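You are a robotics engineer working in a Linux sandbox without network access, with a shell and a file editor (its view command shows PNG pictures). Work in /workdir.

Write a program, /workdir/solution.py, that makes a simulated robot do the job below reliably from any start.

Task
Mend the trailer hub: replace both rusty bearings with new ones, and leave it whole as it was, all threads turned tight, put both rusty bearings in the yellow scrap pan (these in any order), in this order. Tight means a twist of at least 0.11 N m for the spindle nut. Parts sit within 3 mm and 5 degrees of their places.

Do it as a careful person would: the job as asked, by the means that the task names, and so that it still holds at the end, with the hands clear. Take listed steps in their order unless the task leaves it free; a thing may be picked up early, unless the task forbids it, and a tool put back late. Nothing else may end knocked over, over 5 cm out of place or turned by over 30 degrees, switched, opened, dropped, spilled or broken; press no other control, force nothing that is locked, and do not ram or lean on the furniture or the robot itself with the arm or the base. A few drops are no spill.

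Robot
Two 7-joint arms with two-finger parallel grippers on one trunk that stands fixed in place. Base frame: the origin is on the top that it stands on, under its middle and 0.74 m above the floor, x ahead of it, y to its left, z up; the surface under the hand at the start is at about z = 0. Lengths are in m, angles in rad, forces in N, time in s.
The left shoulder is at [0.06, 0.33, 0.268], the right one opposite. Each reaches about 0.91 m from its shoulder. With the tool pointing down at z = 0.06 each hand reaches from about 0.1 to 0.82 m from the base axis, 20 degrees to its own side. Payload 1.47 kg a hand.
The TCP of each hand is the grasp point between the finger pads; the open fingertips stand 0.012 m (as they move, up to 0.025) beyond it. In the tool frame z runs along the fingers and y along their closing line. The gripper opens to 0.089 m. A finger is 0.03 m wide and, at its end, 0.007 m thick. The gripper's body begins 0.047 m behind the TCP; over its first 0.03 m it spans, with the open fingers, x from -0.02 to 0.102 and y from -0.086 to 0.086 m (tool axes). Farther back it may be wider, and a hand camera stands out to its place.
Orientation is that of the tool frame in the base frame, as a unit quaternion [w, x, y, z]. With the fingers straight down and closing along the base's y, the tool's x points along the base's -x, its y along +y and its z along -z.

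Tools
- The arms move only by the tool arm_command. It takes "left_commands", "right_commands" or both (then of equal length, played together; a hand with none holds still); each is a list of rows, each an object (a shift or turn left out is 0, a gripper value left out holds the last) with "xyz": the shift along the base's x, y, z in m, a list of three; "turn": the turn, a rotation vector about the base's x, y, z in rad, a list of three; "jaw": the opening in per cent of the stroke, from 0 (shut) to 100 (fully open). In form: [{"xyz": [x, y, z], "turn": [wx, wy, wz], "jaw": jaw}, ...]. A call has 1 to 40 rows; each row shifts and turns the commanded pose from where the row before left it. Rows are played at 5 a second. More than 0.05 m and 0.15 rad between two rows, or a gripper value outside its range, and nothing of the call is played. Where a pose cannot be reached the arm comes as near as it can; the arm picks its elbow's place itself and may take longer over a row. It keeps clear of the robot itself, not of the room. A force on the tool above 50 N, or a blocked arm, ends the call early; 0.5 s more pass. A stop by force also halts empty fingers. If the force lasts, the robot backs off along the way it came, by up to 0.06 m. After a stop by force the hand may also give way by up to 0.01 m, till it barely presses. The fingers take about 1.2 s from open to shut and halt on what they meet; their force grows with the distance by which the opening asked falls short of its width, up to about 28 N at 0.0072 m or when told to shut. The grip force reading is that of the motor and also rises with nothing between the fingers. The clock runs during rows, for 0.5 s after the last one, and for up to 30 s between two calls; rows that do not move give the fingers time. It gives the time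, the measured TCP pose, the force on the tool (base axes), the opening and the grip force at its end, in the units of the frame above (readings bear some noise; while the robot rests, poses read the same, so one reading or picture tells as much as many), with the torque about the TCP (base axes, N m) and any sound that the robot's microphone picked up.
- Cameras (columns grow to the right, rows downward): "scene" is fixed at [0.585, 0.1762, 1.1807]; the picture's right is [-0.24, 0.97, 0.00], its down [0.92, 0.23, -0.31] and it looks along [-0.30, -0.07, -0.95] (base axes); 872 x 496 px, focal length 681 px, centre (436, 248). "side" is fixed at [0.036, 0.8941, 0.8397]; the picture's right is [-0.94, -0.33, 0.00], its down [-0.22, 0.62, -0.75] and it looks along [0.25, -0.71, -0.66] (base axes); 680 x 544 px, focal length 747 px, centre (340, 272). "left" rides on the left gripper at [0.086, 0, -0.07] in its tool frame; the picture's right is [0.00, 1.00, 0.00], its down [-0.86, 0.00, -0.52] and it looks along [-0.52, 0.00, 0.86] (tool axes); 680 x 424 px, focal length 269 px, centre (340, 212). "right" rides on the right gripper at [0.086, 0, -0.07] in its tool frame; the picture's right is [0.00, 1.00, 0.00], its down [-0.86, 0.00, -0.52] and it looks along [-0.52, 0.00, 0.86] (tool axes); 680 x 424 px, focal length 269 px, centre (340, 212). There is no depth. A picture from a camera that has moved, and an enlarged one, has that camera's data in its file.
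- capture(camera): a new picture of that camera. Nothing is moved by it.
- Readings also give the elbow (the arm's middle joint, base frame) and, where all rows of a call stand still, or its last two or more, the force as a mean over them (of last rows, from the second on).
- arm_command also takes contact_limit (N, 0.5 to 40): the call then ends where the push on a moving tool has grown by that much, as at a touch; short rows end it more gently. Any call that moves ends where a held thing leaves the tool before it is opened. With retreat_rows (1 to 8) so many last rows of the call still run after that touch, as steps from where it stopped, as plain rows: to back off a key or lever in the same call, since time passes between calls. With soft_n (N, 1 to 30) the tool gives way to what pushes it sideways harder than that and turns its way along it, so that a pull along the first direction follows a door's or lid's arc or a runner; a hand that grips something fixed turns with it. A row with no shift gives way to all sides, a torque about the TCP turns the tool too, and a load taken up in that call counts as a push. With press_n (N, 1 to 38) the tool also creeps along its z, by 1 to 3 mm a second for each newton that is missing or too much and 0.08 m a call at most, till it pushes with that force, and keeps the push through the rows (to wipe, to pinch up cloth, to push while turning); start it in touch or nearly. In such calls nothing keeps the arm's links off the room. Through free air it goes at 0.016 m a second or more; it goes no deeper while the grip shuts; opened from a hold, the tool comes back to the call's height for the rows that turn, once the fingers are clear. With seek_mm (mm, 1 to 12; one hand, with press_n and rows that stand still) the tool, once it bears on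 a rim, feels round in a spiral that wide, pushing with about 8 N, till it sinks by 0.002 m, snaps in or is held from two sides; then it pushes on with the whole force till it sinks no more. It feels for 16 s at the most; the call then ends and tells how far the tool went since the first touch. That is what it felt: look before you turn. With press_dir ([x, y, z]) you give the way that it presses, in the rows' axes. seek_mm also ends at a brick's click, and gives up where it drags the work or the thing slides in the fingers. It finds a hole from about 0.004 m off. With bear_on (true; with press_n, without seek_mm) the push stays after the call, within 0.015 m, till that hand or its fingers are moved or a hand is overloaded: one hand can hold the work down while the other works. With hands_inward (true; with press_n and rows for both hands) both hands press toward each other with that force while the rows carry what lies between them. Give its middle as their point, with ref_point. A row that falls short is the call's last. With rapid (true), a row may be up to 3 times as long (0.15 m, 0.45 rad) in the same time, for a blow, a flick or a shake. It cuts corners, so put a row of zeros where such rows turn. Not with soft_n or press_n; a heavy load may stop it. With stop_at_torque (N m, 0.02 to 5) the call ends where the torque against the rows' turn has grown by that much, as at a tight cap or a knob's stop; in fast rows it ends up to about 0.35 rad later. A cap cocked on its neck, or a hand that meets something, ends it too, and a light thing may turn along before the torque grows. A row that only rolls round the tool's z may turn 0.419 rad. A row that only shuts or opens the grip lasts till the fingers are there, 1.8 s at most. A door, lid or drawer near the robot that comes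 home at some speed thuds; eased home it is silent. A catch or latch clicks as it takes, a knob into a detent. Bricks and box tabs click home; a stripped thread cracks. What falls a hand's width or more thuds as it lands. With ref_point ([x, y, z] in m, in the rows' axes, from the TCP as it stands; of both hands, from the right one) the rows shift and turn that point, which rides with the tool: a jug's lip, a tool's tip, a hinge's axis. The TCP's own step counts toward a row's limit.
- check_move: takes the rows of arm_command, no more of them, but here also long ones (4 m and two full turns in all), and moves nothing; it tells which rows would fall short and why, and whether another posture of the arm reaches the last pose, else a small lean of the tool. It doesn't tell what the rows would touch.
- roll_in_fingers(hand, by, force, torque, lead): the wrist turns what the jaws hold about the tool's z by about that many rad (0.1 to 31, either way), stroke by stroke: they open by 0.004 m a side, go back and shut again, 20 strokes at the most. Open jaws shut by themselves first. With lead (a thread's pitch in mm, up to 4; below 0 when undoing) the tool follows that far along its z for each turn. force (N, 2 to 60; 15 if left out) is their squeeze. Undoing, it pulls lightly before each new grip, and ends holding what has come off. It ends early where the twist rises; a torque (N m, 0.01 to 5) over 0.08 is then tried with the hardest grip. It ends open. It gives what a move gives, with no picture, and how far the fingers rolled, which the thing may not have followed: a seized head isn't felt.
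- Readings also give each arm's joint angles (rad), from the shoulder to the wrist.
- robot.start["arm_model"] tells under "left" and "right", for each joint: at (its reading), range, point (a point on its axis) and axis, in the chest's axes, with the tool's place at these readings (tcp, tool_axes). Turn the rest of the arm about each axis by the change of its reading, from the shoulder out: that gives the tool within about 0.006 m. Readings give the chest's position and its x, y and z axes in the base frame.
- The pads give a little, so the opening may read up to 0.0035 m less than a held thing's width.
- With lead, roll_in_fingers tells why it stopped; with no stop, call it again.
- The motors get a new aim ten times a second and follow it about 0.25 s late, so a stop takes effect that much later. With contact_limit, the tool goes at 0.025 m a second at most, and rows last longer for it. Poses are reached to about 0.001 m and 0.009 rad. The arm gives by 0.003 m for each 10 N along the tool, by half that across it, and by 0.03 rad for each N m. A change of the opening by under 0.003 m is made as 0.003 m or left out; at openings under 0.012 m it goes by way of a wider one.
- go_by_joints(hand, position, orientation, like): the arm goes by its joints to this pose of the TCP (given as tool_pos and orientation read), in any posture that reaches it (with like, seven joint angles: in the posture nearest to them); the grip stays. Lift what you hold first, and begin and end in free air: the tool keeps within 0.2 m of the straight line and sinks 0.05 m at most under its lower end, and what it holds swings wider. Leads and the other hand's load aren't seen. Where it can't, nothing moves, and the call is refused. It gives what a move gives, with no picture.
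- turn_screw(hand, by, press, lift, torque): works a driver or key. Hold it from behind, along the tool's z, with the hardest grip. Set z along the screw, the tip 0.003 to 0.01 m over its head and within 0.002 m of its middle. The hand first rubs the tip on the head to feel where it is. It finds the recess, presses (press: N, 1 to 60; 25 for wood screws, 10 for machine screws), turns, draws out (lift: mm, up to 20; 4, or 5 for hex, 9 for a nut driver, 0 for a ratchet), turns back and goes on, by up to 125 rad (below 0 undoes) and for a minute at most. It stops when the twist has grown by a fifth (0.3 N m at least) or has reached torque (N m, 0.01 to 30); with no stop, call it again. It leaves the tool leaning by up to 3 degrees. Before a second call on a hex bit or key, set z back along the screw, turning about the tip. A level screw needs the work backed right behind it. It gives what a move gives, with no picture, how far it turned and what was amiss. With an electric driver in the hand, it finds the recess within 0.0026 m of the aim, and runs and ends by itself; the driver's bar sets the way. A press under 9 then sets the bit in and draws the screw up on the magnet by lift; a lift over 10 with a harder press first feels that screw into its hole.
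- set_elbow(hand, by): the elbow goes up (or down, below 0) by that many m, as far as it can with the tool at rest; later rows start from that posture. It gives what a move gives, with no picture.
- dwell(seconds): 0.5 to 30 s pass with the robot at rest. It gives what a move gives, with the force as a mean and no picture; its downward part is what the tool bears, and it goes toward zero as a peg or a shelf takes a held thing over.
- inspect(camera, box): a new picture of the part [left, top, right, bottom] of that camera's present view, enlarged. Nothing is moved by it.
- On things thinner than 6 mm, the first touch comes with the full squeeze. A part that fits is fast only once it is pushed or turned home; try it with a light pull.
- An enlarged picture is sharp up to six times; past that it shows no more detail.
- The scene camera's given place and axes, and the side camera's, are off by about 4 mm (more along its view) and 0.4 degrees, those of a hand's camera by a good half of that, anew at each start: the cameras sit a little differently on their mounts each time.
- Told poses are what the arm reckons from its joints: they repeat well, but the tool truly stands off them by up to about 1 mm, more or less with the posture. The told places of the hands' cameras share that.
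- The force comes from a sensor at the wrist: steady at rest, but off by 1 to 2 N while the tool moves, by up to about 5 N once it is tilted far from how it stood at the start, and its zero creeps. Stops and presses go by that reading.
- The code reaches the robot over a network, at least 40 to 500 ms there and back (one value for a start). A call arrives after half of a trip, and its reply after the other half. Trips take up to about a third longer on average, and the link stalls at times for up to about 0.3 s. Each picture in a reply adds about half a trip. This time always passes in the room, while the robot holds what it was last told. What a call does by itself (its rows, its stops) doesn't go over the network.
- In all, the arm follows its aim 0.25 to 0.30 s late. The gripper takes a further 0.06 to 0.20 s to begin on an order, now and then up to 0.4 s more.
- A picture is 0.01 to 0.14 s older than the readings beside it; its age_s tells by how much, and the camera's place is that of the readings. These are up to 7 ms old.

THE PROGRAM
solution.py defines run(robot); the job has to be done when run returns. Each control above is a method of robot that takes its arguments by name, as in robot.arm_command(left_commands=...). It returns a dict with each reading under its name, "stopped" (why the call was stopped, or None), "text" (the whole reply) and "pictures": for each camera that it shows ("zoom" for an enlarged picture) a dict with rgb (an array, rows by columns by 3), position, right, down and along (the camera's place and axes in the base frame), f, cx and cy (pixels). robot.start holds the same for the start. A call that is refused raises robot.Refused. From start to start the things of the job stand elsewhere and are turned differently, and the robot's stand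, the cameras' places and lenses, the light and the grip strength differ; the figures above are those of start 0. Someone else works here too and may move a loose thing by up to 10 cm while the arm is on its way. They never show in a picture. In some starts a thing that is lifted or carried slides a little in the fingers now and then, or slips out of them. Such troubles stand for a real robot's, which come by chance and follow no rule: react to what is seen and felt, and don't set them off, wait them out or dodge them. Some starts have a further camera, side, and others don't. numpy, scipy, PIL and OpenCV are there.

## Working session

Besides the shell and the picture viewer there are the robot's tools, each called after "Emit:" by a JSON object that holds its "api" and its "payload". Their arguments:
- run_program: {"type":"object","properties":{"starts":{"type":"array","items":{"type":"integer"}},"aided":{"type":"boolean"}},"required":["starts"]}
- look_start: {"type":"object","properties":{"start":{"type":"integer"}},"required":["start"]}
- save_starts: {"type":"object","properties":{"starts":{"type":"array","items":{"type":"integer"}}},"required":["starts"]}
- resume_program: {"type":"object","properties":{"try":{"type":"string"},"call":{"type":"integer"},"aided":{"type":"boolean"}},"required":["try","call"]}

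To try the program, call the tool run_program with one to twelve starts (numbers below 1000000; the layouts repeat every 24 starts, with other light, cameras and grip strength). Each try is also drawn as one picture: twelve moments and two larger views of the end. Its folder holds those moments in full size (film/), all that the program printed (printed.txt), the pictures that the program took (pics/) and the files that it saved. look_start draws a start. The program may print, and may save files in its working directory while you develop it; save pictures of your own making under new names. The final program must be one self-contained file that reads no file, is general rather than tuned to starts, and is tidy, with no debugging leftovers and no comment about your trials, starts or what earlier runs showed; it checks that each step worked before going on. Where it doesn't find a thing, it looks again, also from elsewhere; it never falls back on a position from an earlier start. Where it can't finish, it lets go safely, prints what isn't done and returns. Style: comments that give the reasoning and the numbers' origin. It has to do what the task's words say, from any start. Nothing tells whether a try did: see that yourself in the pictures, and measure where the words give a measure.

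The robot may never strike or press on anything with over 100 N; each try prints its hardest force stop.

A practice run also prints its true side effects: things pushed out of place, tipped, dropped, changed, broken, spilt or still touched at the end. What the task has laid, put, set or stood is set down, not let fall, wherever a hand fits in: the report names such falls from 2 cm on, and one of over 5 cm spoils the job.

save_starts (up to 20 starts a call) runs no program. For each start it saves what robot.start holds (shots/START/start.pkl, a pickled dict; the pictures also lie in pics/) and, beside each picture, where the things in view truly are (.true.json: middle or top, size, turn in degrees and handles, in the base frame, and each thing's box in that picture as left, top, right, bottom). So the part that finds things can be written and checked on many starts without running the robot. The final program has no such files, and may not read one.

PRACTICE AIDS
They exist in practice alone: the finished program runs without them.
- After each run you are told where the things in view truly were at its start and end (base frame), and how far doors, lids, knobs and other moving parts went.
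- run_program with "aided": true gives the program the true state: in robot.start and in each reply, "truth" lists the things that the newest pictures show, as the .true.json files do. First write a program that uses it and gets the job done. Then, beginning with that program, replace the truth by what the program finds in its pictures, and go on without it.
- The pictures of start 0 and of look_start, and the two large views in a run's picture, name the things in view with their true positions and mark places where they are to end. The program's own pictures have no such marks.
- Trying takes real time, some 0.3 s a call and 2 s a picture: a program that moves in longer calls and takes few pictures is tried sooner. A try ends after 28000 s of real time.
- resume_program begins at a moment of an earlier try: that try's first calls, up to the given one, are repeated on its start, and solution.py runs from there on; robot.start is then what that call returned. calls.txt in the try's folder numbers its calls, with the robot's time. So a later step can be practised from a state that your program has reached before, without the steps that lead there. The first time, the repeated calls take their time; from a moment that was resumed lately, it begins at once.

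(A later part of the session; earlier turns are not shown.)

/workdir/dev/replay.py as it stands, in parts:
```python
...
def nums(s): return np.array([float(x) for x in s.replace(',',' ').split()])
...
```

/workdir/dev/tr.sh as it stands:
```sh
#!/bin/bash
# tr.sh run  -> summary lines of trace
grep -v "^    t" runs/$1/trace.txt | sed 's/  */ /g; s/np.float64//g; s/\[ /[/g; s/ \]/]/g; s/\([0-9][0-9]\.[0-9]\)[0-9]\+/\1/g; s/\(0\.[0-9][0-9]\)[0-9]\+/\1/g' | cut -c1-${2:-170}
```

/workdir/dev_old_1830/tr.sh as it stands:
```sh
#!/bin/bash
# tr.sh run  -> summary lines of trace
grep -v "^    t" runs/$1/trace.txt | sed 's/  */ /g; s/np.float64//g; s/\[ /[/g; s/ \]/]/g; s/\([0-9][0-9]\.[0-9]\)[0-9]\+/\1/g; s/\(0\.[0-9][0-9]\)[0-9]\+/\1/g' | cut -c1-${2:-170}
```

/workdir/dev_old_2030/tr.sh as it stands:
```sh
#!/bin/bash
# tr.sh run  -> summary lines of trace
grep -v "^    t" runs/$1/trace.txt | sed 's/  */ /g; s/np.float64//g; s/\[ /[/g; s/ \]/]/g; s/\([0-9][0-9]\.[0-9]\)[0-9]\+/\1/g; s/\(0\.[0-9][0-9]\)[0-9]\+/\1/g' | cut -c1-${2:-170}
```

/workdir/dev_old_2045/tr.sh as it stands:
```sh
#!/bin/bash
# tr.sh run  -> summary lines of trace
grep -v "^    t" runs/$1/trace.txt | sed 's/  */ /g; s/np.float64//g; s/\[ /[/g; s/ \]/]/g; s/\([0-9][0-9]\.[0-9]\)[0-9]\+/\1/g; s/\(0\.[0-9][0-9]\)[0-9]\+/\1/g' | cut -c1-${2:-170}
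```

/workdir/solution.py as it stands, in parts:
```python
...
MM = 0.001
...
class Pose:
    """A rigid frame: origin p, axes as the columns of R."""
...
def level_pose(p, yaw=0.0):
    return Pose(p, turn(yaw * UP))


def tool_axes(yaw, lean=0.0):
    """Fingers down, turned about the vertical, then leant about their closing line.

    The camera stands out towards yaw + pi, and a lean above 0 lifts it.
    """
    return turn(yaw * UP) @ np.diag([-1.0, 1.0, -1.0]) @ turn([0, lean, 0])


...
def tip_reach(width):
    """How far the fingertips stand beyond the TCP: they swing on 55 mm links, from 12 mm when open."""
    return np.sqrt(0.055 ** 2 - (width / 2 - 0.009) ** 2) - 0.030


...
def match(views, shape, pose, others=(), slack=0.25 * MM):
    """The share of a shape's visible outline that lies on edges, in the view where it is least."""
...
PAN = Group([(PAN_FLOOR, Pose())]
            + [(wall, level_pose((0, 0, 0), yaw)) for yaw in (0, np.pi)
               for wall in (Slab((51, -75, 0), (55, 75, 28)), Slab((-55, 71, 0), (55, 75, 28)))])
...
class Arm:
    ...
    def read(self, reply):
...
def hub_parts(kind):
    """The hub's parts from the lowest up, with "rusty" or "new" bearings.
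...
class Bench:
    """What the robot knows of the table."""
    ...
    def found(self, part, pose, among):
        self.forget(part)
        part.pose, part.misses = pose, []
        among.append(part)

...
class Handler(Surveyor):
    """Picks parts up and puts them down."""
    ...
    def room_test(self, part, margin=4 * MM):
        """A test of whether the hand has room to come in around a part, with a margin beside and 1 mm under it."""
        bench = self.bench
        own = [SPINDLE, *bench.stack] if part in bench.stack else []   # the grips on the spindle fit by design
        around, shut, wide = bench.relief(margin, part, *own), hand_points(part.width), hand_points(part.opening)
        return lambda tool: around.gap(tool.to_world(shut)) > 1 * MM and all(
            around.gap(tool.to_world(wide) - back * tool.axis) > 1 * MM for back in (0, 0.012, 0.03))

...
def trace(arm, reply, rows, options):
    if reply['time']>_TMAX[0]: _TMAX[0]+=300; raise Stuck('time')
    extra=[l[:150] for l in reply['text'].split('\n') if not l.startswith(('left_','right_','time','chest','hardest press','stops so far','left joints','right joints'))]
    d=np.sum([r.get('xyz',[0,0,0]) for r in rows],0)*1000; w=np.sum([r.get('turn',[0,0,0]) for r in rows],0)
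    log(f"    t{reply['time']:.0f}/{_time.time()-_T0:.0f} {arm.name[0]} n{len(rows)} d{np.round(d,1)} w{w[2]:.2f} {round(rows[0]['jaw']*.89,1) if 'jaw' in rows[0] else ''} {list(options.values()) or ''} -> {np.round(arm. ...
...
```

```bash
cd /workdir; cat dev/p1_geom.py dev/p2_vision.py
```

```text
import contextlib
import functools
import itertools

import cv2
import numpy as np
from scipy.ndimage import maximum_filter1d
from scipy.spatial.transform import Rotation

MM = 0.001
UP = np.array([0.0, 0.0, 1.0])


# ---------------------------------------------------------------- poses

def unit(v):
    return v / (np.linalg.norm(v, axis=-1, keepdims=True) + 1e-12)


def turn(vector):
    return Rotation.from_rotvec(vector).as_matrix()


def turn_of(matrix):
    return Rotation.from_matrix(matrix).as_rotvec()


def wrap(angle, period=2 * np.pi):
    return (angle + period / 2) % period - period / 2


def swing(a, b):
    """The shortest rotation that takes the direction a into b."""
    axis = np.cross(a, b)
    if np.linalg.norm(axis) < 1e-9:
        axis = np.cross(a, [0.6, 0.8, 0.0]) * 1e-9
    return turn(axis / np.linalg.norm(axis) * np.arctan2(np.linalg.norm(axis), a @ b))


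class Pose:
    """A rigid frame: origin p, axes as the columns of R."""

    def __init__(self, p=(0, 0, 0), R=None):
        self.p = np.array(p, float)
        self.R = np.eye(3) if R is None else np.array(R, float)

    def __matmul__(self, other):
        return Pose(self.p + self.R @ other.p, self.R @ other.R)

    def inverse(self):
        return Pose(-self.R.T @ self.p, self.R.T)

    def to_world(self, points):
        return np.asarray(points) @ self.R.T + self.p

    def to_local(self, points):
        return (np.asarray(points) - self.p) @ self.R

    def moved(self, shift=(0, 0, 0), by=(0, 0, 0)):
        """Shifted, and turned about its own origin, both in the outer frame's axes."""
        return Pose(self.p + shift, turn(by) @ self.R)

    def raised(self, height):
        return self.moved(height * UP)

    @property
    def axis(self):
        return self.R[:, 2]

    @property
    def tilt(self):
        return float(np.arccos(np.clip(self.R[2, 2], -1, 1)))

    @property
    def yaw(self):
        x = swing(self.axis, UP) @ self.R[:, 0]
        return float(np.arctan2(x[1], x[0]))


def level_pose(p, yaw=0.0):
    return Pose(p, turn(yaw * UP))


def tool_axes(yaw, lean=0.0):
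    """Fingers down, turned about the vertical, then leant about their closing line.

    The camera stands out towards yaw + pi, and a lean above 0 lifts it.
    """
    return turn(yaw * UP) @ np.diag([-1.0, 1.0, -1.0]) @ turn([0, lean, 0])


# ---------------------------------------------------------------- shapes

def box_distance(points, low, high):
    gap = np.maximum(np.asarray(low) - points, points - np.asarray(high))
    return np.linalg.norm(np.maximum(gap, 0), axis=-1) + np.minimum(gap.max(axis=-1), 0)


def line_edge(a, b, spacing=1.5 * MM):
    """Points along a straight edge, each row as point and tangent."""
    a, b = np.array(a, float), np.array(b, float)
    n = int(np.clip(np.linalg.norm(b - a) / spacing, 2, 80))
    points = a + ((np.arange(n) + 0.5) / n)[:, None] * (b - a)
    return np.hstack([points, np.tile(unit(b - a), (n, 1))])


def placed(edges, pose):
    return np.hstack([pose.to_world(edges[:, :3]), edges[:, 3:] @ pose.R.T])


def loop_edge(corners, spacing=1.5 * MM):
    return np.vstack([line_edge(a, b, spacing) for a, b in zip(corners, np.roll(corners, -1, 0))])


def ring_edge(radius, z, most=120):
    a = np.linspace(0, 2 * np.pi, int(np.clip(4.2 * radius / MM, 12, most)), endpoint=False)
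    c, s = np.cos(a), np.sin(a)
    return np.c_[radius * c, radius * s, z + 0 * a, -s, c, 0 * a]


def wall_edges(radius, low, high, eye):
    """The two lines in which a cylinder's wall turns away from the eye."""
    if np.hypot(*eye[:2]) < 1.05 * radius:
        return []
    angles = np.arctan2(eye[1], eye[0]) + np.arccos(radius / np.hypot(*eye[:2])) * np.array([-1, 1])
    return [line_edge([x, y, low], [x, y, high]) for x, y in radius * np.c_[np.cos(angles), np.sin(angles)]]


class Turned:
    """A solid of revolution about its z axis.

    profile: its section as (radius, z) in mm, the outer wall running upward.
    marks: further circles that show on it.
    """

    CELL, MARGIN = 0.2 * MM, 30 * MM

    def __init__(self, profile, marks=()):
        self.profile = np.array(profile, float) * MM
        self.radius, self.top = self.profile.max(axis=0)
        self.foot = self.profile[:, 1].min()
        circles = [c for c in [*self.profile, *np.reshape(marks, (-1, 2)) * MM] if c[0] > 0]
        self.rims = np.vstack([ring_edge(r, z) for r, z in circles])
        sides = zip(self.profile, np.roll(self.profile, -1, 0))
        self.walls = [(a[0], a[1], b[1]) for a, b in sides if a[0] == b[0] > 0 and b[1] > a[1]]
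        section = loop_edge(np.c_[self.profile, 0 * self.profile[:, 0]])[:, :2]
        self.surface = np.vstack([ring_edge(r, z, most=240)[:, :3] for r, z in [*self.profile, *section]])
        # The signed distance is looked up in a table over (radius, z).
        self.origin = np.array([0, self.foot - self.MARGIN])
        size = ((np.array([self.radius, self.top]) + self.MARGIN - self.origin) / self.CELL).astype(int)
        solid = np.zeros(size[::-1], np.uint8)
        cv2.fillPoly(solid, [np.round((self.profile - self.origin) / self.CELL).astype(np.int32)], 1)
        self.table = self.CELL * (cv2.distanceTransform(1 - solid, cv2.DIST_L2, 5)
                                  - np.maximum(cv2.distanceTransform(solid, cv2.DIST_L2, 5) - 1, 0))

    def distance(self, points):
        cell = np.stack([np.hypot(points[..., 0], points[..., 1]), points[..., 2] - self.origin[1]], -1) / self.CELL
        inside = np.clip(cell, 0, np.array(self.table.shape[::-1]) - 1)
        index = np.round(inside).astype(int)
        return self.table[index[..., 1], index[..., 0]] + self.CELL * np.linalg.norm(cell - inside, axis=-1)

    def edges(self, eye):
        return np.vstack([self.rims] + [line for wall in self.walls for line in wall_edges(*wall, eye)])


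class Nut(Turned):
    """A hexagon with a bore; two of its flats face along y."""

    def __init__(self, flats, height, bore):
        r, h = flats / 2, height / 2
        super().__init__([(bore / 2, -h), (r * 1.155, -h), (r * 1.155, h), (bore / 2, h)])
        a = np.arange(6) * np.pi / 3
        self.apothem, self.normals = r * MM, np.c_[-np.sin(a), np.cos(a), 0 * a]
        ends = [np.c_[self.radius * np.cos(a), self.radius * np.sin(a), z + 0 * a] for z in (self.foot, self.top)]
        self.surface = self.surface[self.distance(self.surface) < 0.5 * MM]
        self.rims = np.vstack([ring_edge(bore / 2 * MM, z) for z in (self.foot, self.top)]
                              + [loop_edge(end) for end in ends] + [line_edge(*pair) for pair in zip(*ends)])

    def distance(self, points):
        return np.maximum(super().distance(points), (points @ self.normals.T).max(axis=-1) - self.apothem)

    def edges(self, eye):
        return self.rims


class Hub(Turned):
    """The hub body: turned, with four wheel studs on its flange, at 45 degrees to its x axis."""

    def __init__(self, profile, stud, pitch_radius):
        super().__init__(profile)
        self.stud = Turned(stud)
        self.seats = pitch_radius * MM * np.array(list(itertools.product((-1, 1), (-1, 1), (0,)))) / np.sqrt(2)
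        self.surface = np.vstack([self.surface] + [self.stud.surface + s for s in self.seats])

    def distance(self, points):
        folded = np.concatenate([np.abs(points[..., :2]), points[..., 2:]], -1)
        return np.minimum(super().distance(points), self.stud.distance(folded - self.seats[-1]))

    def edges(self, eye):
        return np.vstack([super().edges(eye)] + [self.stud.edges(eye - s) + np.r_[s, 0, 0, 0] for s in self.seats])


class Slab:
    """A box that shows by its upper rim; sizes in mm."""

    def __init__(self, low, high):
        self.low, self.high = np.array(low) * MM, np.array(high) * MM
        (x0, y0, _), (x1, y1, z) = self.low, self.high
        self.rims = loop_edge(np.array([(x0, y0, z), (x1, y0, z), (x1, y1, z), (x0, y1, z)]), 3 * MM)
        self.surface = np.array(list(itertools.product(np.linspace(x0, x1, int((x1 - x0) / 0.0014) + 2),
                                                       np.linspace(y0, y1, int((y1 - y0) / 0.0014) + 2), [z])))

    def distance(self, points):
        return box_distance(points, self.low, self.high)

    def edges(self, eye):
        return self.rims

    def covers(self, points, margin=0.0):
        return box_distance(points[..., :2], self.low[:2], self.high[:2]) <= margin


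class Group:
    """Several (shape, pose) members that move as one."""

    def __init__(self, members):
        self.members = members

    def surface(self):
        return np.vstack([pose.to_world(shape.surface) for shape, pose in self.members])

    def distance(self, points):
        return np.min([shape.distance(pose.to_local(points)) for shape, pose in self.members], axis=0)

    def edges(self, eye):
        return np.vstack([placed(shape.edges(pose.to_local(eye)), pose) for shape, pose in self.members])


# ---------------------------------------------------------------- the hand's own shape

def tip_reach(width):
    """How far the fingertips stand beyond the TCP: they swing on 55 mm links, from 12 mm when open."""
    return np.sqrt(0.055 ** 2 - (width / 2 - 0.009) ** 2) - 0.030


def hand_boxes(width):
    """The hand as boxes (low, high) in the tool frame, measured in pictures of it; the pads come first."""
    w, t = width / 2 / MM, tip_reach(width) / MM
    knuckle = 55 + 0.72 * w
    finger = [((-15, w, t - 9), (15, w + 7, t)),
              ((-15, w, t - 42), (15, w + 13, t - 9)),
              ((-14, w + 2, t - 54), (14, w + 26, t - 42)),
              ((-14, w + 2, t - 88), (14, knuckle, t - 54))]
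    boxes = [box for low, high in finger
             for box in ((low, high), ((low[0], -high[1], low[2]), (high[0], -low[1], high[2])))]
    boxes += [((-22, -50, -85), (28, 50, -47)),       # palm
              ((-38, -50, -160), (38, 50, -85)),      # motor
              ((-56, -17, -120), (-30, 17, -82)),     # plug
              ((-45, -45, -290), (45, 45, -160)),     # wrist
              ((38, -6, -126), (80, 6, -88)),         # camera bracket
              ((74, -15, -98), (108, 15, -64))]       # camera
    return np.array(boxes) * MM


@functools.lru_cache(maxsize=32)
def hand_points(width):
    """Points over the hand's surface, at most 7 mm apart: closer than the thinnest thing around, a stud."""
    clouds = []
    for low, high in hand_boxes(width):
        lines = [np.linspace(a, b, 2 + int((b - a) / 0.007)) for a, b in zip(low, high)]
        grid = np.stack(np.meshgrid(*lines), -1).reshape(-1, 3)
        clouds.append(grid[box_distance(grid, low, high) > -1e-6])
    # The wrist joint, 0.11 m thick, lies 0.247 m behind the TCP and 0.076 m off its axis, to a side that the arm picks.
    for angle in np.linspace(0, np.pi, 12):
        clouds.append(ring_edge(0.076 + 0.055 * np.cos(angle), -0.247 + 0.055 * np.sin(angle), most=48)[:, :3])
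    return np.vstack(clouds)


# ---------------------------------------------------------------- pictures

# The least and most hue (degrees), saturation and brightness (as a share of the picture's median).
RED = ((-25, 0.5, 0.2), (27, 1, 9))         # the cap, and rust
YELLOW = ((32, 0.55, 0.6), (60, 1, 9))      # the pan; the board's wood stays under a saturation of 0.5
DARK = ((-180, 0, 0.3), (180, 0.35, 0.72))  # the mat
PALE = ((-180, 0, 1.15), (180, 0.28, 9))    # the leaflet

TABLE = np.array([(0.0, -0.66), (0.74, 0.66)])  # the part of the top ahead of the trunk that the hands reach


def on_table(points):
    return box_distance(points[..., :2], *TABLE) <= 0


def lookup(image, uv):
    flat = uv.reshape(-1, 2).astype(np.float32)
    padded = np.resize(flat, (len(flat) // 1000 + 1, 1000, 2))
    values = cv2.remap(image, padded, None, cv2.INTER_LINEAR, borderMode=cv2.BORDER_CONSTANT)
    return values.reshape(-1, image.shape[2])[:len(flat)].reshape(*uv.shape[:-1], -1)


class Mount:
    """How a camera truly sits, as a shift and turn in its own axes, with what is still unsure of it."""

    def __init__(self, shift, tilt):
        self.error = np.zeros(6)
        self.covariance = np.diag([shift] * 3 + [tilt] * 3) ** 2


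class View:
    """One picture with its camera, and the hand that may stand in front of it."""

    def __init__(self, picture, mount, tool=None, width=None):
        self.rgb, self.f = picture["rgb"], picture["f"]
        self.centre = np.array([picture["cx"], picture["cy"]]) - 0.5
        axes = np.column_stack([picture["right"], picture["down"], picture["along"]])
        self.told = Pose(picture["position"], Rotation.from_matrix(axes).as_matrix())
        self.mount, self.tool, self.width = mount, tool, width
        self.size = np.array(self.rgb.shape[1::-1])
        self.fields = {}

    def camera(self, error=None):
        error = self.mount.error if error is None else error
        return self.told @ Pose(error[:3], turn(error[3:]))

    def project(self, points, error=None):
        local = self.camera(error).to_local(points)
        return self.centre + self.f * local[..., :2] / np.maximum(local[..., 2:], 1e-3)

    def painted(self, paint):
        """Which pixels have one of the colours RED, YELLOW, DARK or PALE."""
        hue, saturation, value = cv2.split(cv2.cvtColor(cv2.blur(self.rgb, (3, 3)), cv2.COLOR_RGB2HSV))
        colour = np.dstack([wrap(2.0 * hue, 360), saturation / 255, value / np.median(value)])
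        return np.all((colour >= paint[0]) & (colour <= paint[1]), axis=2).astype(np.uint8)

    def share_of(self, paint, points):
        """The share of the points in view that have a colour."""
        points = points[self.shows(points)]
        return lookup(self.painted(paint)[..., None], self.project(points)).mean() if len(points) else 0.0

    def patches(self, paint, z, least):
        """The middles, on the level z, of the largest patches of a colour that cover so many square metres."""
        _, _, stats, middles = cv2.connectedComponentsWithStats(cv2.erode(self.painted(paint), np.ones((3, 3))))
        found = [(area / self.pixels_per_metre(p) ** 2, p)
                 for area, p in zip(stats[1:, 4], self.on_plane(middles[1:], z)) if on_table(p)]
        return [p for area, p in sorted(found, key=lambda patch: -patch[0])[:3] if area > least]

    def on_plane(self, uv, z):
        camera = self.camera()
        rays = np.concatenate([(uv - self.centre) / self.f, np.ones_like(uv[..., :1])], -1) @ camera.R.T
        return camera.p + rays * (z - camera.p[2]) / np.minimum(rays[..., 2:], -1e-3)

    def pixels_per_metre(self, point):
        return self.f / max(self.camera().to_local(point)[2], 0.02)

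    def box_around(self, point, size):
        """The box for an enlargement that shows so many metres from top to bottom; past six times it gains nothing."""
        half = self.size / 2 * np.clip(size * self.pixels_per_metre(point) / self.size[1], 1 / 6, 1)
        middle = np.clip(self.project(point), half, self.size - half)
        return [int(round(v)) for v in (*(middle - half), *(middle + half))]

    def shows(self, points):
        """Whether points lie in the picture and not behind the hand's own fingers."""
        uv = self.project(points)
        seen = np.all((uv > 3) & (uv < self.size - 4), axis=-1)
        if self.tool is not None:
            eye = self.tool.to_local(self.camera().p)
            rays = self.tool.to_local(points) - eye + 1e-9
            for low, high in hand_boxes(self.width)[:9]:
                a, b = (low - eye) / rays, (high - eye) / rays
                enter = np.minimum(a, b).max(axis=-1)
                seen &= ~((enter < np.maximum(a, b).min(axis=-1)) & (enter > 0) & (enter < 0.97))
        return seen

    def thin_edges(self):
        """Edges one pixel wide, as their direction at twice its angle, so that light and dark sides count alike."""
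        image = cv2.GaussianBlur(np.log(self.rgb.astype(np.float32) + 30), (0, 0), 1.2)
        gx, gy = cv2.Scharr(image, -1, 1, 0) / 32, cv2.Scharr(image, -1, 0, 1) / 32
        field = np.dstack([(gx * gx - gy * gy).sum(2), 2 * (gx * gy).sum(2)])
        power = np.linalg.norm(field, axis=2, keepdims=True)
        angle = np.arctan2(field[..., 1], field[..., 0]) / 2
        across = np.dstack([np.cos(angle), np.sin(angle)])
        grid = np.dstack(np.meshgrid(*map(np.arange, self.size)))
        ridge = (power >= lookup(power, grid + across)) & (power > lookup(power, grid - across))
        # An edge counts by half where it is five times as steep as the picture's grain.
        grain = max(25 * np.percentile(power, 35), 0.008 ** 2)
        return (ridge * field / (power + grain)).astype(np.float32)

    def covered(self, bodies, margin):
        """Which pixels show one of the (shape, pose) bodies, or lie within so many pixels of one."""
        mask = np.zeros(self.rgb.shape[:2], np.uint8)
        for shape, pose in bodies:
            surface = pose.to_world(shape.surface)
            u, v = self.project(surface[self.shows(surface)]).round().astype(int).T
            mask[v, u] = 1
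        return cv2.dilate(mask, np.ones((2 * int(margin) + 1,) * 2)) > 0

    def cornered(self, points, radius, known):
        """How much the edges around each point run in different directions, apart from those of known bodies."""
        field, scale = self.edge_field(1).copy(), self.pixels_per_metre(points.mean(axis=0))
        field[self.covered(known, 3 * MM * scale)] = 0
        window = (int(2.2 * radius * scale),) * 2
        mixed = cv2.blur(np.linalg.norm(field, axis=2), window) - np.linalg.norm(cv2.blur(field, window), axis=2)
        return lookup(mixed[..., None], self.project(points))[:, 0]

    def edge_field(self, blur):
        """The thin edges spread by so many pixels, scaled so that a clear straight edge peaks near 1."""
        blur = round(max(blur, 0.7), 1)
        if not self.fields:
            self.fields[0] = self.thin_edges()
        if blur not in self.fields:
            self.fields[blur] = cv2.GaussianBlur(self.fields[0], (0, 0), blur) * np.float32(blur * 2.5)
        return self.fields[blur]

    def normals(self, edges):
        """Unit normals in the picture of edge points given as rows of point and tangent."""
        along = unit(self.project(edges[:, :3] + 1e-4 * edges[:, 3:]) - self.project(edges[:, :3]))
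        return np.c_[-along[:, 1], along[:, 0]]

    def response(self, uv, normals, blur):
        doubled = np.c_[normals[:, 0] ** 2 - normals[:, 1] ** 2, 2 * normals[:, 0] * normals[:, 1]]
        found = lookup(self.edge_field(blur), uv)
        return found[..., 0] * np.float32(doubled[:, 0]) + found[..., 1] * np.float32(doubled[:, 1])


RAY_STEPS = np.cumsum(np.minimum(0.4 * 1.12 ** np.arange(60), 3.0)) * MM


def unhidden(points, eye, bodies):
    """Whether the lines from points to the eye pass all (shape, pose) bodies."""
    rays = points[:, None] + RAY_STEPS[:, None] * unit(eye - points)[:, None]
    free = np.ones(len(points), bool)
    for shape, pose in bodies:
        free[free] = shape.distance(pose.to_local(rays[free])).min(axis=1) > -0.25 * MM
    return free


def thinned(rows, most):
    return rows[np.linspace(0, len(rows) - 1, min(len(rows), most)).round().astype(int)]


def seen_edges(view, shape, pose, others=(), most=1200):
    """The edge points of a shape, in its own frame, that a view should show."""
    eye = view.camera().p
    edges = thinned(shape.edges(pose.to_local(eye)), most)
    edges = edges[view.shows(pose.to_world(edges[:, :3]))]
    return edges[unhidden(pose.to_world(edges[:, :3]), eye, [(shape, pose), *others])]


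def agreement(found, normals):
    """The mean response of an outline in the direction where it is weakest, so that no straight edge passes for it."""
    angles = np.arange(4) * np.pi / 4
    weights = (normals @ [np.cos(angles), np.sin(angles)]) ** 4 + 1e-3
    return (np.clip(found, -0.3, 1) @ np.float32(weights / weights.sum(axis=0))).min(axis=-1)


def match(views, shape, pose, others=(), slack=0.25 * MM):
    """The share of a shape's visible outline that lies on edges, in the view where it is least."""
    shares = []
    for view in views:
        edges = placed(seen_edges(view, shape, pose, others), pose)
        if len(edges) > 25:
            blur, normals = max(slack * view.pixels_per_metre(pose.p), 1.0), view.normals(edges)
            shares.append(agreement(view.response(view.project(edges[:, :3]), normals, blur), normals))
    return float(min(shares, default=0.0))


def shows_through(view, body, shape, pose):
    """The share of the edges of a shape that show although a body should hide them."""
    edges = placed(seen_edges(view, shape, pose), pose)
    edges = edges[~unhidden(edges[:, :3], view.camera().p, [body])]
    blur = max(0.3 * MM * view.pixels_per_metre(pose.p), 1.0)
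    return np.clip(view.response(view.project(edges[:, :3]), view.normals(edges), blur), -0.3, 1).mean()


def fit(views, shape, pose, spread, others=(), windows=(1.5, 0.8, 0.4, 0.2), axes=np.eye(3), calibrate=False):
    """Pull a shape's outline onto the pictures' edges, in ever narrower windows (mm).

    spread: how far the pose may be off, as three shifts and three turns, along and about the axes.
    With calibrate, the mount of the views' camera is refined along with the pose.
    """
    mount = views[0].mount
    size = 12 if calibrate else 6
    prior = np.zeros((12, 12))
    for block in (slice(0, 3), slice(3, 6)):
        prior[block, block] = axes @ np.diag(1 / np.maximum(spread[block], 1e-5) ** 2) @ axes.T
    prior[6:, 6:] = np.linalg.inv(mount.covariance)
    prior, state = prior[:size, :size], np.zeros(size)
    stiffness = prior

    def pixels(view, edges, x):
        error = mount.error + x[6:] if calibrate else None
        return view.project(pose.moved(x[:3], x[3:6]).to_world(edges[:, :3]), error)

    for window in windows:
        now = pose.moved(state[:3], state[3:6])
        tracks = []
        for view in views:
            edges = seen_edges(view, shape, now, others)
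            if len(edges):
                normals, uv = view.normals(placed(edges, now)), pixels(view, edges, state)
                slopes = np.column_stack([((pixels(view, edges, state + 1e-5 * e) - uv) * normals).sum(1) / 1e-5
                                          for e in np.eye(size)])
                tracks.append((view, edges, normals, slopes, max(window * MM * view.pixels_per_metre(now.p), 0.8)))
        for _ in range(6):
            stiffness, pull = prior.copy(), -prior @ state
            for view, edges, normals, slopes, reach in tracks:
                offsets = np.arange(-3 * reach, 3 * reach + 0.01, min(reach / 2, 1.0))[:, None]
                found = view.response(pixels(view, edges, state) + offsets[..., None] * normals, normals, 0.7)
                found = np.maximum(found, 0) ** 2 * np.exp(-0.5 * (offsets / reach) ** 2) * (offsets[1] - offsets[0])
                total = found.sum(0) + 1e-9
                # Neighbouring points share their errors, so each counts as if it were off by 3 pixels.
                weight = total / (total + 0.3) / 3.0 ** 2
                stiffness += slopes.T @ (slopes * weight[:, None])
                pull += slopes.T @ (weight * (found * offsets).sum(0) / total)
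            state += 1.4 * np.linalg.solve(stiffness, pull)
    if calibrate:
        mount.error = mount.error + state[6:]
        mount.covariance = np.linalg.inv(stiffness)[6:, 6:]
    return pose.moved(state[:3], state[3:6])


def scan(view, shape, pose, shifts, slack, others=()):
    """How well the outline of a shape matches at each of many shifts from a pose."""
    edges = placed(thinned(seen_edges(view, shape, pose, others, 320), 120), pose)
    if len(edges) < 20:
        return np.zeros(len(shifts))
    camera = view.camera()
    x, y, z = np.float32(camera.to_local(edges[:, :3]).T)[:, None] + np.float32(shifts @ camera.R).T[..., None]
    uv = np.dstack([x, y]) * (view.f / np.maximum(z, 1e-3))[..., None] + np.float32(view.centre)
    normals = view.normals(edges)
    return agreement(view.response(uv, normals, slack * view.pixels_per_metre(pose.p)), normals)


def square_grid(reach, step):
    line = np.arange(-round(reach / step), round(reach / step) + 1) * step
    return np.array(list(itertools.product(line, line, [0.0])))


def best_shift(views, shape, pose, reach, others=(), slack=0.6 * MM):
    """The pose, shifted in the level to where its outline matches best."""
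    shifts = square_grid(reach, 1 * MM)
    scores = sum(scan(view, shape, pose, shifts, slack, others) for view in views)
    return pose.moved(shifts[np.argmax(scores)])
```

```bash
cd /workdir; cat dev/mk.sh; cat /tmp/t23.py | head -60; grep FIXTURE runs/034_start72/trace.txt runs/034_start76/trace.txt; grep -n "check" runs/034_start72/trace.txt | tail -5; grep -h -A1 "^PAN" runs/034_start7[3789]/trace.txt runs/034_start8[123]/trace.txt | grep -v "^--" | head -0; for s in 73 77 78 79 81 82 83; do dev/tr.sh 034_start$s | grep -B1 "CONFIRM rusty.* \[5[0-9][0-9]" | tr '\n' ' ' ; echo; done
```

```text
#!/bin/bash
# usage: mk.sh [final] [extra pieces]
cd /workdir/dev
P="p1_geom.py p2_vision.py p3_parts.py p4_arm.py p5_search.py p6_bench.py p7_look.py p8_job.py"
if [ "$1" = final ]; then cat $P | grep -v '#DBG' > ../solution.py; else cat $P dbg.py "$@" > ../solution.py; fi
cd /tmp && python3 -m pyflakes /workdir/solution.py 2>/dev/null; python3 -c "import ast;ast.parse(open('/workdir/solution.py').read())"; wc -l /workdir/solution.py
import os,time,pickle; os.chdir('/tmp')
exec(open('/workdir/solution.py').read()); exec(open('/workdir/dev/tools.py').read()); exec(open('/workdir/dev/replay.py').read())
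class A(Arm):
    def __init__(s,side):
        s.name='left' if side>0 else 'right'; s.side=side; s.foot=np.array([0.06,0.33*side]); s.posts=np.array([s.foot,s.foot*[1,-1],(0,0)])
for run,name in (('032_start52','spacer'),('032_start53','hub body'),('032_start71','spacer')):
    E=[e for e in examines(run) if e['name']==name and np.linalg.norm(e['truth'][0]-e['point'])<0.03]
    if not E: print(run,'none'); continue
    e=E[-1]; part=PARTS[name]
    H=Handler.__new__(Handler); H.bench=Bench()
    for l in open(f'/workdir/runs/{run}/trace.txt'):
        m=re.match(r'FIXTURE (\w+) \[(.*?)\] (\S+)',l)
        if m: H.bench.fixtures[globals()[m[1]]]=level_pose(nums(m[2]),float(m[3]))
    for k,v in e['others']:
        if k is BOARD: H.bench.fixtures[BOARD]=v
    t=time.time(); s,pose=closest_match(e['views'],part,e['point'],H.bench.bodies()); pose=levelled(part,part.right_way_up(pose),H.bench.ground())
    print(run,name,'score %.2f'%s,pose.p*1000,'tilt %.2f'%pose.tilt,pose.axis,'truth',e['truth'],'t %.1f'%(time.time()-t))
    H.bench.found(part,pose,H.bench.loose)
    t=time.time(); opts=H.any_grips(part); print('  options',len(opts),'t %.1f'%(time.time()-t))
    for margin in (4,2,0):
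        t=time.time(); f=H.room_test(part,margin*MM); arm=A(1)
        ok=[(c+arm.strain(T),T) for c,T in opts if f(T)]; n=len(ok)
        ok=list(itertools.islice((o for o in sorted(ok,key=lambda o:o[0]) if H.slides_over(o[1],part)),3))
        print('  margin',margin,n,'t %.1f'%(time.time()-t),[(round(c,2),'tilt %.2f side %.2f'%(np.pi-T.tilt,T.R[2,1]),'res %.2f'%part.uprighting(T.inverse()@pose)[1],'bite %.1f'%(1000*part.bite(T.inverse()@pose))) for c,T in ok])
runs/034_start72/trace.txt:FIXTURE PLATE [ 0.24   0.347 -0.   ] 0.022
runs/034_start72/trace.txt:FIXTURE BOARD [ 0.283  0.098 -0.   ] -0.0
runs/034_start72/trace.txt:FIXTURE PAN [ 0.543 -0.171  0.   ] -0.006
runs/034_start72/trace.txt:FIXTURE LEAFLET [ 0.511  0.214 -0.   ] -0.157
runs/034_start76/trace.txt:FIXTURE PLATE [ 0.243  0.251 -0.   ] 3.128
runs/034_start76/trace.txt:FIXTURE BOARD [0.28  0.004 0.   ] 0.001
runs/034_start76/trace.txt:FIXTURE PAN [ 0.542 -0.267  0.   ] -3.138
runs/034_start76/trace.txt:FIXTURE LEAFLET [ 0.479  0.075 -0.   ] 0.05
 CHOSE right [0.54 -0.23 0.03] yaw -2.09 tilt 0.0 cost 0.23 CONFIRM rusty inner bearing [546.5 -238.7 13.3] [0.64 -0.30 0.34] 0.94 --  CHOSE right [0.54 -0.3 0.03] yaw -2.1 tilt 0.0 cost 0.25 CONFIRM rusty outer bearing [542.4 -299.8 13.5] [0.73 -0.53 0.54] 0.92 
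 CHOSE right [0.54 -0.23 0.03] yaw -2.09 tilt 0.0 cost 0.23 CONFIRM rusty inner bearing [540.3 -239.4 13.3] [-0.64 -0.07 0.31] 0.94 --  CHOSE right [0.54 -0.29 0.03] yaw -2.1 tilt 0.0 cost 0.25 CONFIRM rusty outer bearing [541.3 -298.9 13.5] [0.03 -0.16 0.58] 0.89 
 CHOSE right [0.54 -0.23 0.03] yaw -2.09 tilt 0.0 cost 0.23 CONFIRM rusty inner bearing [539.0 -236.9 13.5] [-1.192 0.7 0.59] 0.92 --  CHOSE right [0.54 -0.29 0.03] yaw -2.09 tilt 0.01 cost 0.26 CONFIRM rusty outer bearing [539.3 -297.1 13.6] [-1.165 0.51 0.63] 0.88 
 CHOSE right [0.54 -0.24 0.03] yaw -2.09 tilt 0.0 cost 0.23 CONFIRM rusty inner bearing [542.1 -240.4 13.7] [0.52 -1.083 0.72] 0.93 --  CHOSE right [0.54 -0.3 0.03] yaw -2.09 tilt 0.0 cost 0.26 CONFIRM rusty outer bearing [541.2 -300.5 13.7] [0.98 -0.39 0.76] 0.91 
 CHOSE right [0.54 -0.19 0.03] yaw -2.1 tilt 0.0 cost 0.22 CONFIRM rusty inner bearing [541.3 -191.3 13.6] [1. 0.26 0.66] 0.92 --  CHOSE right [0.54 -0.25 0.03] yaw -2.09 tilt 0.01 cost 0.24 CONFIRM rusty outer bearing [542.0 -251.4 13.6] [0.69 -0.10 0.63] 0.9 
 CHOSE right [0.54 -0.23 0.03] yaw -2.09 tilt 0.0 cost 0.23 CONFIRM rusty inner bearing [539.5 -238.4 13.6] [-0.75 0.56 0.63] 0.84 --  CHOSE right [0.54 -0.29 0.03] yaw -2.09 tilt 0.01 cost 0.26 CONFIRM rusty outer bearing [538.5 -297.4 13.6] [-0.55 0.77 0.69] 0.8 
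 CHOSE right [0.54 -0.23 0.03] yaw -2.09 tilt 0.0 cost 0.23 CONFIRM rusty inner bearing [544.7 -237.8 13.7] [0.20 0.25 0.77] 0.89 --  CHOSE right [0.54 -0.29 0.03] yaw -2.09 tilt 0.0 cost 0.25 CONFIRM rusty outer bearing [545.3 -298.0 13.7] [0.01 0.30 0.70] 0.85 
```

```bash
cd /workdir; cat > /tmp/t25.py <<'EOF'
import os,time,pickle,re; os.chdir('/tmp')
exec(open('/workdir/solution.py').read()); exec(open('/workdir/dev/tools.py').read()); exec(open('/workdir/dev/replay.py').read())
class A(Arm):
    def __init__(s,side):
        s.name='left' if side>0 else 'right'; s.side=side; s.foot=np.array([0.06,0.33*side]); s.posts=np.array([s.foot,s.foot*[1,-1],(0,0)])
for run in ('034_start72','034_start76','034_start80'):
    H=Handler.__new__(Handler); H.bench=Bench()
    for l in open(f'/workdir/runs/{run}/trace.txt'):
        m=re.match(r'FIXTURE (\w+) \[(.*?)\] (\S+)',l)
        if m: H.bench.fixtures[globals()[m[1]]]=level_pose(nums(m[2]),float(m[3]))
    parts=hub_parts('rusty'); a,b=parts[0],parts[3]
    pan=H.bench.fixtures[PAN]
    print(run)
    for first in (None,-1,1):
        H.bench.loose=[]
        if first: H.bench.found(a,level_pose(pan.p+[0,0.03*first,0.013]),H.bench.loose)
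        for y in (-1,1):
            if y==first: continue
            for margin in (4,2):
                f=H.room_test(b,margin*MM); arm=A(-1)
                ok=[round(yaw,2) for yaw in np.arange(-12,12)*np.pi/12 if f(Pose(pan.p+[0,0.03*y,0.013+tip_reach(b.width)-0.006+0.0011],tool_axes(yaw)))]
                print('  first',first,'place',y,'margin',margin,np.array(ok))
EOF
python3 /tmp/t25.py
```

```text
034_start72
  first None place -1 margin 4 [-2.09 -1.83 -1.57 -1.31 -1.05  1.05  1.31  1.57  1.83  2.09]
  first None place -1 margin 2 [-2.09 -1.83 -1.57 -1.31 -1.05  1.05  1.31  1.57  1.83  2.09]
  first None place 1 margin 4 []
  first None place 1 margin 2 []
  first -1 place 1 margin 4 []
  first -1 place 1 margin 2 []
  first 1 place -1 margin 4 [-2.09 -1.83 -1.57 -1.31 -1.05  1.05  1.31  1.57  1.83  2.09]
  first 1 place -1 margin 2 [-2.09 -1.83 -1.57 -1.31 -1.05  1.05  1.31  1.57  1.83  2.09]
034_start76
  first None place -1 margin 4 [-2.09 -1.83 -1.57 -1.31 -1.05  1.05  1.31  1.57  1.83  2.09]
  first None place -1 margin 2 [-2.09 -1.83 -1.57 -1.31 -1.05  1.05  1.31  1.57  1.83  2.09]
  first None place 1 margin 4 []
  first None place 1 margin 2 []
  first -1 place 1 margin 4 []
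  first -1 place 1 margin 2 []
  first 1 place -1 margin 4 [-2.09 -1.83 -1.57 -1.31 -1.05  1.05  1.31  1.57  1.83  2.09]
  first 1 place -1 margin 2 [-2.09 -1.83 -1.57 -1.31 -1.05  1.05  1.31  1.57  1.83  2.09]
034_start80
  first None place -1 margin 4 [-2.09 -1.83 -1.57 -1.31 -1.05  1.05  1.31  1.57  1.83  2.09]
  first None place -1 margin 2 [-2.09 -1.83 -1.57 -1.31 -1.05  1.05  1.31  1.57  1.83  2.09]
  first None place 1 margin 4 []
  first None place 1 margin 2 [-2.09 -1.83 -1.57 -1.31 -1.05  1.05  1.31  1.57  1.83  2.09]
  first -1 place 1 margin 4 []
  first -1 place 1 margin 2 [-2.09 -1.83 -1.57 -1.31 -1.05  1.05  1.31  1.57  1.83  2.09]
  first 1 place -1 margin 4 [-2.09 -1.83 -1.57 -1.31 -1.05  1.05  1.31  1.57  1.83  2.09]
  first 1 place -1 margin 2 [-2.09 -1.83 -1.57 -1.31 -1.05  1.05  1.31  1.57  1.83  2.09]
```

```bash
cd /workdir; dev/tr.sh 034_start74 220 | grep -n "" | awk '/TROUBLE/{c++} c>=0' | tail -150
```

```text
146:CONFIRM spacer [360.5 237.5 31.5] [0.26 -0.13 -0.19] 0.92
147: CHOSE left [0.23 0.25 0.20] yaw 2.88 tilt 0.01 cost 0.7
148:HOLD spacer [-0.23 -0.38 -0.32] 0.84 tilt -0.00 at [239.7 251.5 188.0]
149: TRUTH brass spacer (0.24, 0.25, 0.18) -90.0 0
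150:SANK spacer True -0.4
151:STAND [239.2 250.6] 0.57 [('spacer', (102.0), 0.0, 0.9)]
152:ON SPINDLE? spacer 0.9 0.17 102.0
153: TRUTH brass spacer (0.24, 0.25, 0.10) -90.0 0
154: TRUTH hub body (0.22, 0.01, 0.04) -119.0 0
155:STEP fitting the hub body
156:STAND [239.3 250.8] 0.58 [('spacer', (102.0), 0.0, 0.88)]
157: ABSENT hub body 0.03 0.62
158: CHOSE left [0.22 0.01 0.06] yaw 2.63 tilt 0.0 cost 0.03
159:CONFIRM hub body [219.8 18.6 43.7] [0.12 -0.14 -0.20] 0.72
160: CHOSE left [0.23 0.25 0.21] yaw -3.13 tilt 0.0 cost 0.73
161:DROP hub body [219.6 19.0 114.1]
162:TROUBLE dropped on purpose
163:REVIEW new outer bearing [-3. 10. 0.] 0.87
164:REVIEW dust cap [-2. 8. 0.] 0.83
165:REVIEW spindle nut [-2. 7. 0.] 0.58
166:REVIEW washer [-2. 7. 0.] 0.94
167:REVIEW rusty outer bearing [-2. 8. 0.] 0.88
168:REVIEW rusty inner bearing [-2. 7. 0.] 0.88
169:ON SPINDLE? hub body 0.04 0.61 100.0
170:STAND [239.3 251.0] 0.58 [('spacer', (102.0), 0.0, 0.89)]
171: CHOSE left [0.22 0.01 0.16] yaw 2.09 tilt 0.0 cost 0.0
172: CHOSE left [0.22 0.01 0.16] yaw -0.0 tilt 0.0 cost 0.42
173:EXAMINED hub body [219.6 19.0 44.] [219.8 19.1 43.9] tilt 0.00 score 0.6 rust 0.0
174: CHOSE left [0.22 0.01 0.06] yaw 2.63 tilt 0.0 cost 0.03
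175:CONFIRM hub body [219.7 18.9 43.9] [-0.15 -0.16 -0.09] 0.71
176: CHOSE left [0.23 0.25 0.21] yaw 1.57 tilt 0.0 cost 0.85
177:TROUBLE the hub body left the fingers
178:REVIEW new outer bearing [-3. 10. 0.] 0.86
179:REVIEW dust cap [-2. 8. 0.] 0.84
180:REVIEW spindle nut [-2. 7. 0.] 0.57
181:REVIEW washer [-2. 7. 0.] 0.93
182:REVIEW rusty outer bearing [-2. 8. 0.] 0.87
183:REVIEW rusty inner bearing [-2. 7. 0.] 0.88
184:ON SPINDLE? hub body 0.02 0.49 100.0
185:STAND [239.4 250.6] 0.58 [('spacer', (102.0), 0.0, 0.91)]
186: CHOSE left [0.22 0.01 0.16] yaw 2.09 tilt 0.0 cost 0.0
187: CHOSE left [0.22 0.01 0.16] yaw -0.0 tilt 0.0 cost 0.42
188:EXAMINED hub body [219.8 18.4 44.] [220.4 19.3 43.4] tilt 0.00 score 0.59 rust 0.0
189: CHOSE left [0.22 0.01 0.06] yaw 2.64 tilt 0.0 cost 0.04
190:CONFIRM hub body [220.1 18.8 43.7] [-0.30 -0.49 -0.28] 0.72
191: CHOSE left [0.23 0.25 0.21] yaw 3.14 tilt 0.0 cost 1.77
192:HOLD hub body [0.46 -0.42 5.369] 0.59 tilt -0.00 at [240.5 250.8 191.5]
193: TRUTH hub body (0.24, 0.25, 0.19) -88.0 0
194:SANK hub body True -0.3
195:STAND [239.7 251.2] 0.55 [('hub body', (100.0), -3.11, 0.79)]
196:ON SPINDLE? hub body 0.8 0.03 100.0
197: TRUTH hub body (0.24, 0.25, 0.1) -88.0 0
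198:STEP fitting the new outer bearing
199:STAND [239.6 251.0] 0.56 [('hub body', (100.0), -3.11, 0.8)]
200: ABSENT new outer bearing 0.49 0.58
201: CHOSE left [0.32 -0.10 0.05] yaw 2.1 tilt 0.0 cost 0.0
202:CONFIRM new outer bearing [327.2 -107.2 25.8] [-0.78 1.747 -0.16] 0.9
203: CHOSE left [0.24 0.25 0.20] yaw 2.89 tilt 0.0 cost 0.73
204:HOLD new outer bearing [-0.06 -0.24 0.00] 0.82 tilt 0.0 at [240.3 251.1 179.5]
205: TRUTH new blue bearing (0.24, 0.25, 0.18) -113.0 0
206:SANK new outer bearing True -0.4
207:STAND [239.5 250.8] 0.48 [('new outer bearing', (128.0), -0.27, 0.69)]
208:ON SPINDLE? new outer bearing 0.89 0.11 128.0
209: TRUTH new blue bearing (0.24, 0.25, 0.12) -114.0 0
210: TRUTH hub body (0.24, 0.25, 0.1) -88.0 0
211:STEP fitting the washer
212:STAND [239.7 250.8] 0.49 [('new outer bearing', (128.0), -0.27, 0.7)]
213: ABSENT washer 0.5 0.42
214: CHOSE left [0.27 -0.06 0.04] yaw 1.57 tilt 0.0 cost 0.03
215:CONFIRM washer [278.3 -61.6 20.0] [-0.24 -0.19 0.07] 0.88
216: CHOSE left [0.23 0.25 0.19] yaw 2.61 tilt 0.0 cost 0.7
217:DROP washer [245.6 199.4 178.0]
218:TROUBLE dropped on purpose
219: TRUTH thrust washer (0.27, 0.08, 0.02) -21.0 0
220:REVIEW dust cap [-2. 8. 0.] 0.85
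221:REVIEW spindle nut [-2. 7. 0.] 0.59
222:REVIEW rusty outer bearing [-2. 8. 0.] 0.88
223:REVIEW rusty inner bearing [-2. 7. 0.] 0.88
224:ON SPINDLE? washer 0.61 0.41 140.0
225:STAND [239.7 250.9] 0.47 [('new outer bearing', (128.0), -0.27, 0.71)]
226: CHOSE left [0.24 0.19 0.16] yaw 2.09 tilt 0.0 cost 0.08
227: CHOSE left [0.23 0.17 0.16] yaw 1.05 tilt 0.3 cost 0.43
228:EXAMINED washer [245.6 199.4 88.] [259.4 199.8 103.0] tilt 1.149 score 0.02 rust 0.0
229: NEWCOMERS [[205.6 138.0 25.]
230: [97.9 276.9 25.]]
231: CHOSE left [0.20 0.13 0.10] yaw 1.57 tilt 0.0 cost 0.54
232: CHOSE left [0.20 0.13 0.10] yaw -2.62 tilt 0.0 cost 0.21
233:EXAMINED washer [205.6 138.0 25.] [228.8 148.8 27.6] tilt 0.63 score -0.0 rust 0.0
234: CHOSE left [0.09 0.19 0.10] yaw 1.57 tilt 0.3 cost 1.58
235: CHOSE left [0.16 0.23 0.16] yaw 2.62 tilt 0.3 cost 2.49
236:EXAMINED washer [97.9 276.9 25.] [50.1 273.2 16.6] tilt 0.93 score -0.05 rust 0.0
237: SIGHTING washer False [271.9 94.9 26.1] 0.39 0.7
238: CHOSE left [0.27 0.09 0.10] yaw 2.62 tilt 0.0 cost 0.51
239: CHOSE left [0.27 0.09 0.10] yaw 1.05 tilt 0.0 cost 0.26
240:EXAMINED washer [271.9 94.9 26.1] [274.4 88.7 20.0] tilt 0.02 score 0.55 rust 0.2
241: CHOSE left [0.27 0.08 0.04] yaw 2.61 tilt 0.0 cost 0.01
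242:CONFIRM washer [274.6 88.1 19.9] [0.19 -0.52 -0.00] 0.0
243:TROUBLE the washer is not where it was
244:REVIEW dust cap [-2. 8. 0.] 0.84
245:REVIEW spindle nut [-2. 7. 0.] 0.58
246:REVIEW rusty outer bearing [-2. 8. 0.] 0.88
247:REVIEW rusty inner bearing [-2. 7. 0.] 0.89
248:ON SPINDLE? washer 0.6 0.43 140.0
249:STAND [239.7 251.0] 0.46 [('new outer bearing', (128.0), -0.27, 0.7)]
250: CHOSE left [0.27 0.08 0.09] yaw 2.62 tilt 0.0 cost 0.01
251: CHOSE left [0.27 0.08 0.10] yaw 1.05 tilt 0.0 cost 0.38
252:EXAMINED washer [274.4 88.7 20.] [274.4 88.7 20.1] tilt 0.05 score 0.5 rust 0.22
253: CHOSE left [0.27 0.08 0.04] yaw 2.62 tilt 0.0 cost 0.01
254:CONFIRM washer [274.4 88.0 20.0] [0.02 -0.71 0.00] 0.0
255:TROUBLE the washer is not where it was
256:REVIEW dust cap [-2. 8. 0.] 0.84
257:REVIEW spindle nut [-2. 7. 0.] 0.6
258:REVIEW rusty outer bearing [-2. 8. 0.] 0.87
259:REVIEW rusty inner bearing [-2. 7. 0.] 0.88
260:ON SPINDLE? washer 0.6 0.4 140.0
261:STAND [239.6 250.9] 0.48 [('new outer bearing', (128.0), -0.27, 0.71)]
262: CHOSE left [0.27 0.08 0.09] yaw 2.62 tilt 0.0 cost 0.01
263: CHOSE left [0.27 0.08 0.10] yaw 1.05 tilt 0.0 cost 0.38
264:EXAMINED washer [274.4 88.7 20.] [274.3 88.6 19.9] tilt 0.06 score 0.54 rust 0.22
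265: CHOSE left [0.27 0.08 0.04] yaw 2.6 tilt 0.0 cost 0.01
266:CONFIRM washer [274.8 88.3 19.9] [0.50 -0.31 -0.01] 0.0
267:TROUBLE the washer is not where it was
268:REVIEW dust cap [-2. 8. 0.] 0.83
269:REVIEW spindle nut [-2. 7. 0.] 0.58
270:REVIEW rusty outer bearing [-2. 8. 0.] 0.89
271:REVIEW rusty inner bearing [-2. 7. 0.] 0.89
272:ON SPINDLE? washer 0.53 0.45 140.0
273:STAND [239.7 251.0] 0.48 [('new outer bearing', (128.0), -0.27, 0.72)]
274: CHOSE left [0.27 0.08 0.09] yaw 2.62 tilt 0.0 cost 0.01
275: CHOSE left [0.27 0.08 0.10] yaw 1.05 tilt 0.0 cost 0.38
276:EXAMINED washer [274.3 88.6 20.] [274.3 88.8 19.7] tilt 0.04 score 0.51 rust 0.22
277: CHOSE left [0.27 0.08 0.04] yaw 2.63 tilt 0.0 cost 0.01
278:CONFIRM washer [274.5 88.3 19.9] [0.18 -0.49 -0.01] 0.0
279:TROUBLE the washer is not where it was
280:REVIEW dust cap [-2. 8. 0.] 0.84
281:REVIEW spindle nut [-2. 7. 0.] 0.59
282:REVIEW rusty outer bearing [-2. 8. 0.] 0.87
283:REVIEW rusty inner bearing [-2. 7. 0.] 0.89
284:ON SPINDLE? washer 0.55 0.37 140.0
285:STAND [239.6 250.8] 0.46 [('new outer bearing', (128.0), -0.27, 0.7)]
286: CHOSE left [0.27 0.08 0.09] yaw 2.62 tilt 0.0 cost 0.01
287: CHOSE left [0.27 0.08 0.10] yaw 1.05 tilt 0.0 cost 0.38
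288:EXAMINED washer [274.3 88.8 20.] [274.6 88.4 20.6] tilt 0.05 score 0.49 rust 0.22
289: CHOSE left [0.27 0.08 0.04] yaw 2.6 tilt 0.0 cost 0.01
290:CONFIRM washer [274.6 88.0 19.9] [0.05 -0.39 -0.00] 0.0
291:TROUBLE the washer is not where it was
292:REVIEW dust cap [-2. 8. 0.] 0.84
293:REVIEW spindle nut [-2. 7. 0.] 0.57
294:REVIEW rusty outer bearing [-2. 8. 0.] 0.87
295:REVIEW rusty inner bearing [-2. 7. 0.] 0.88
```

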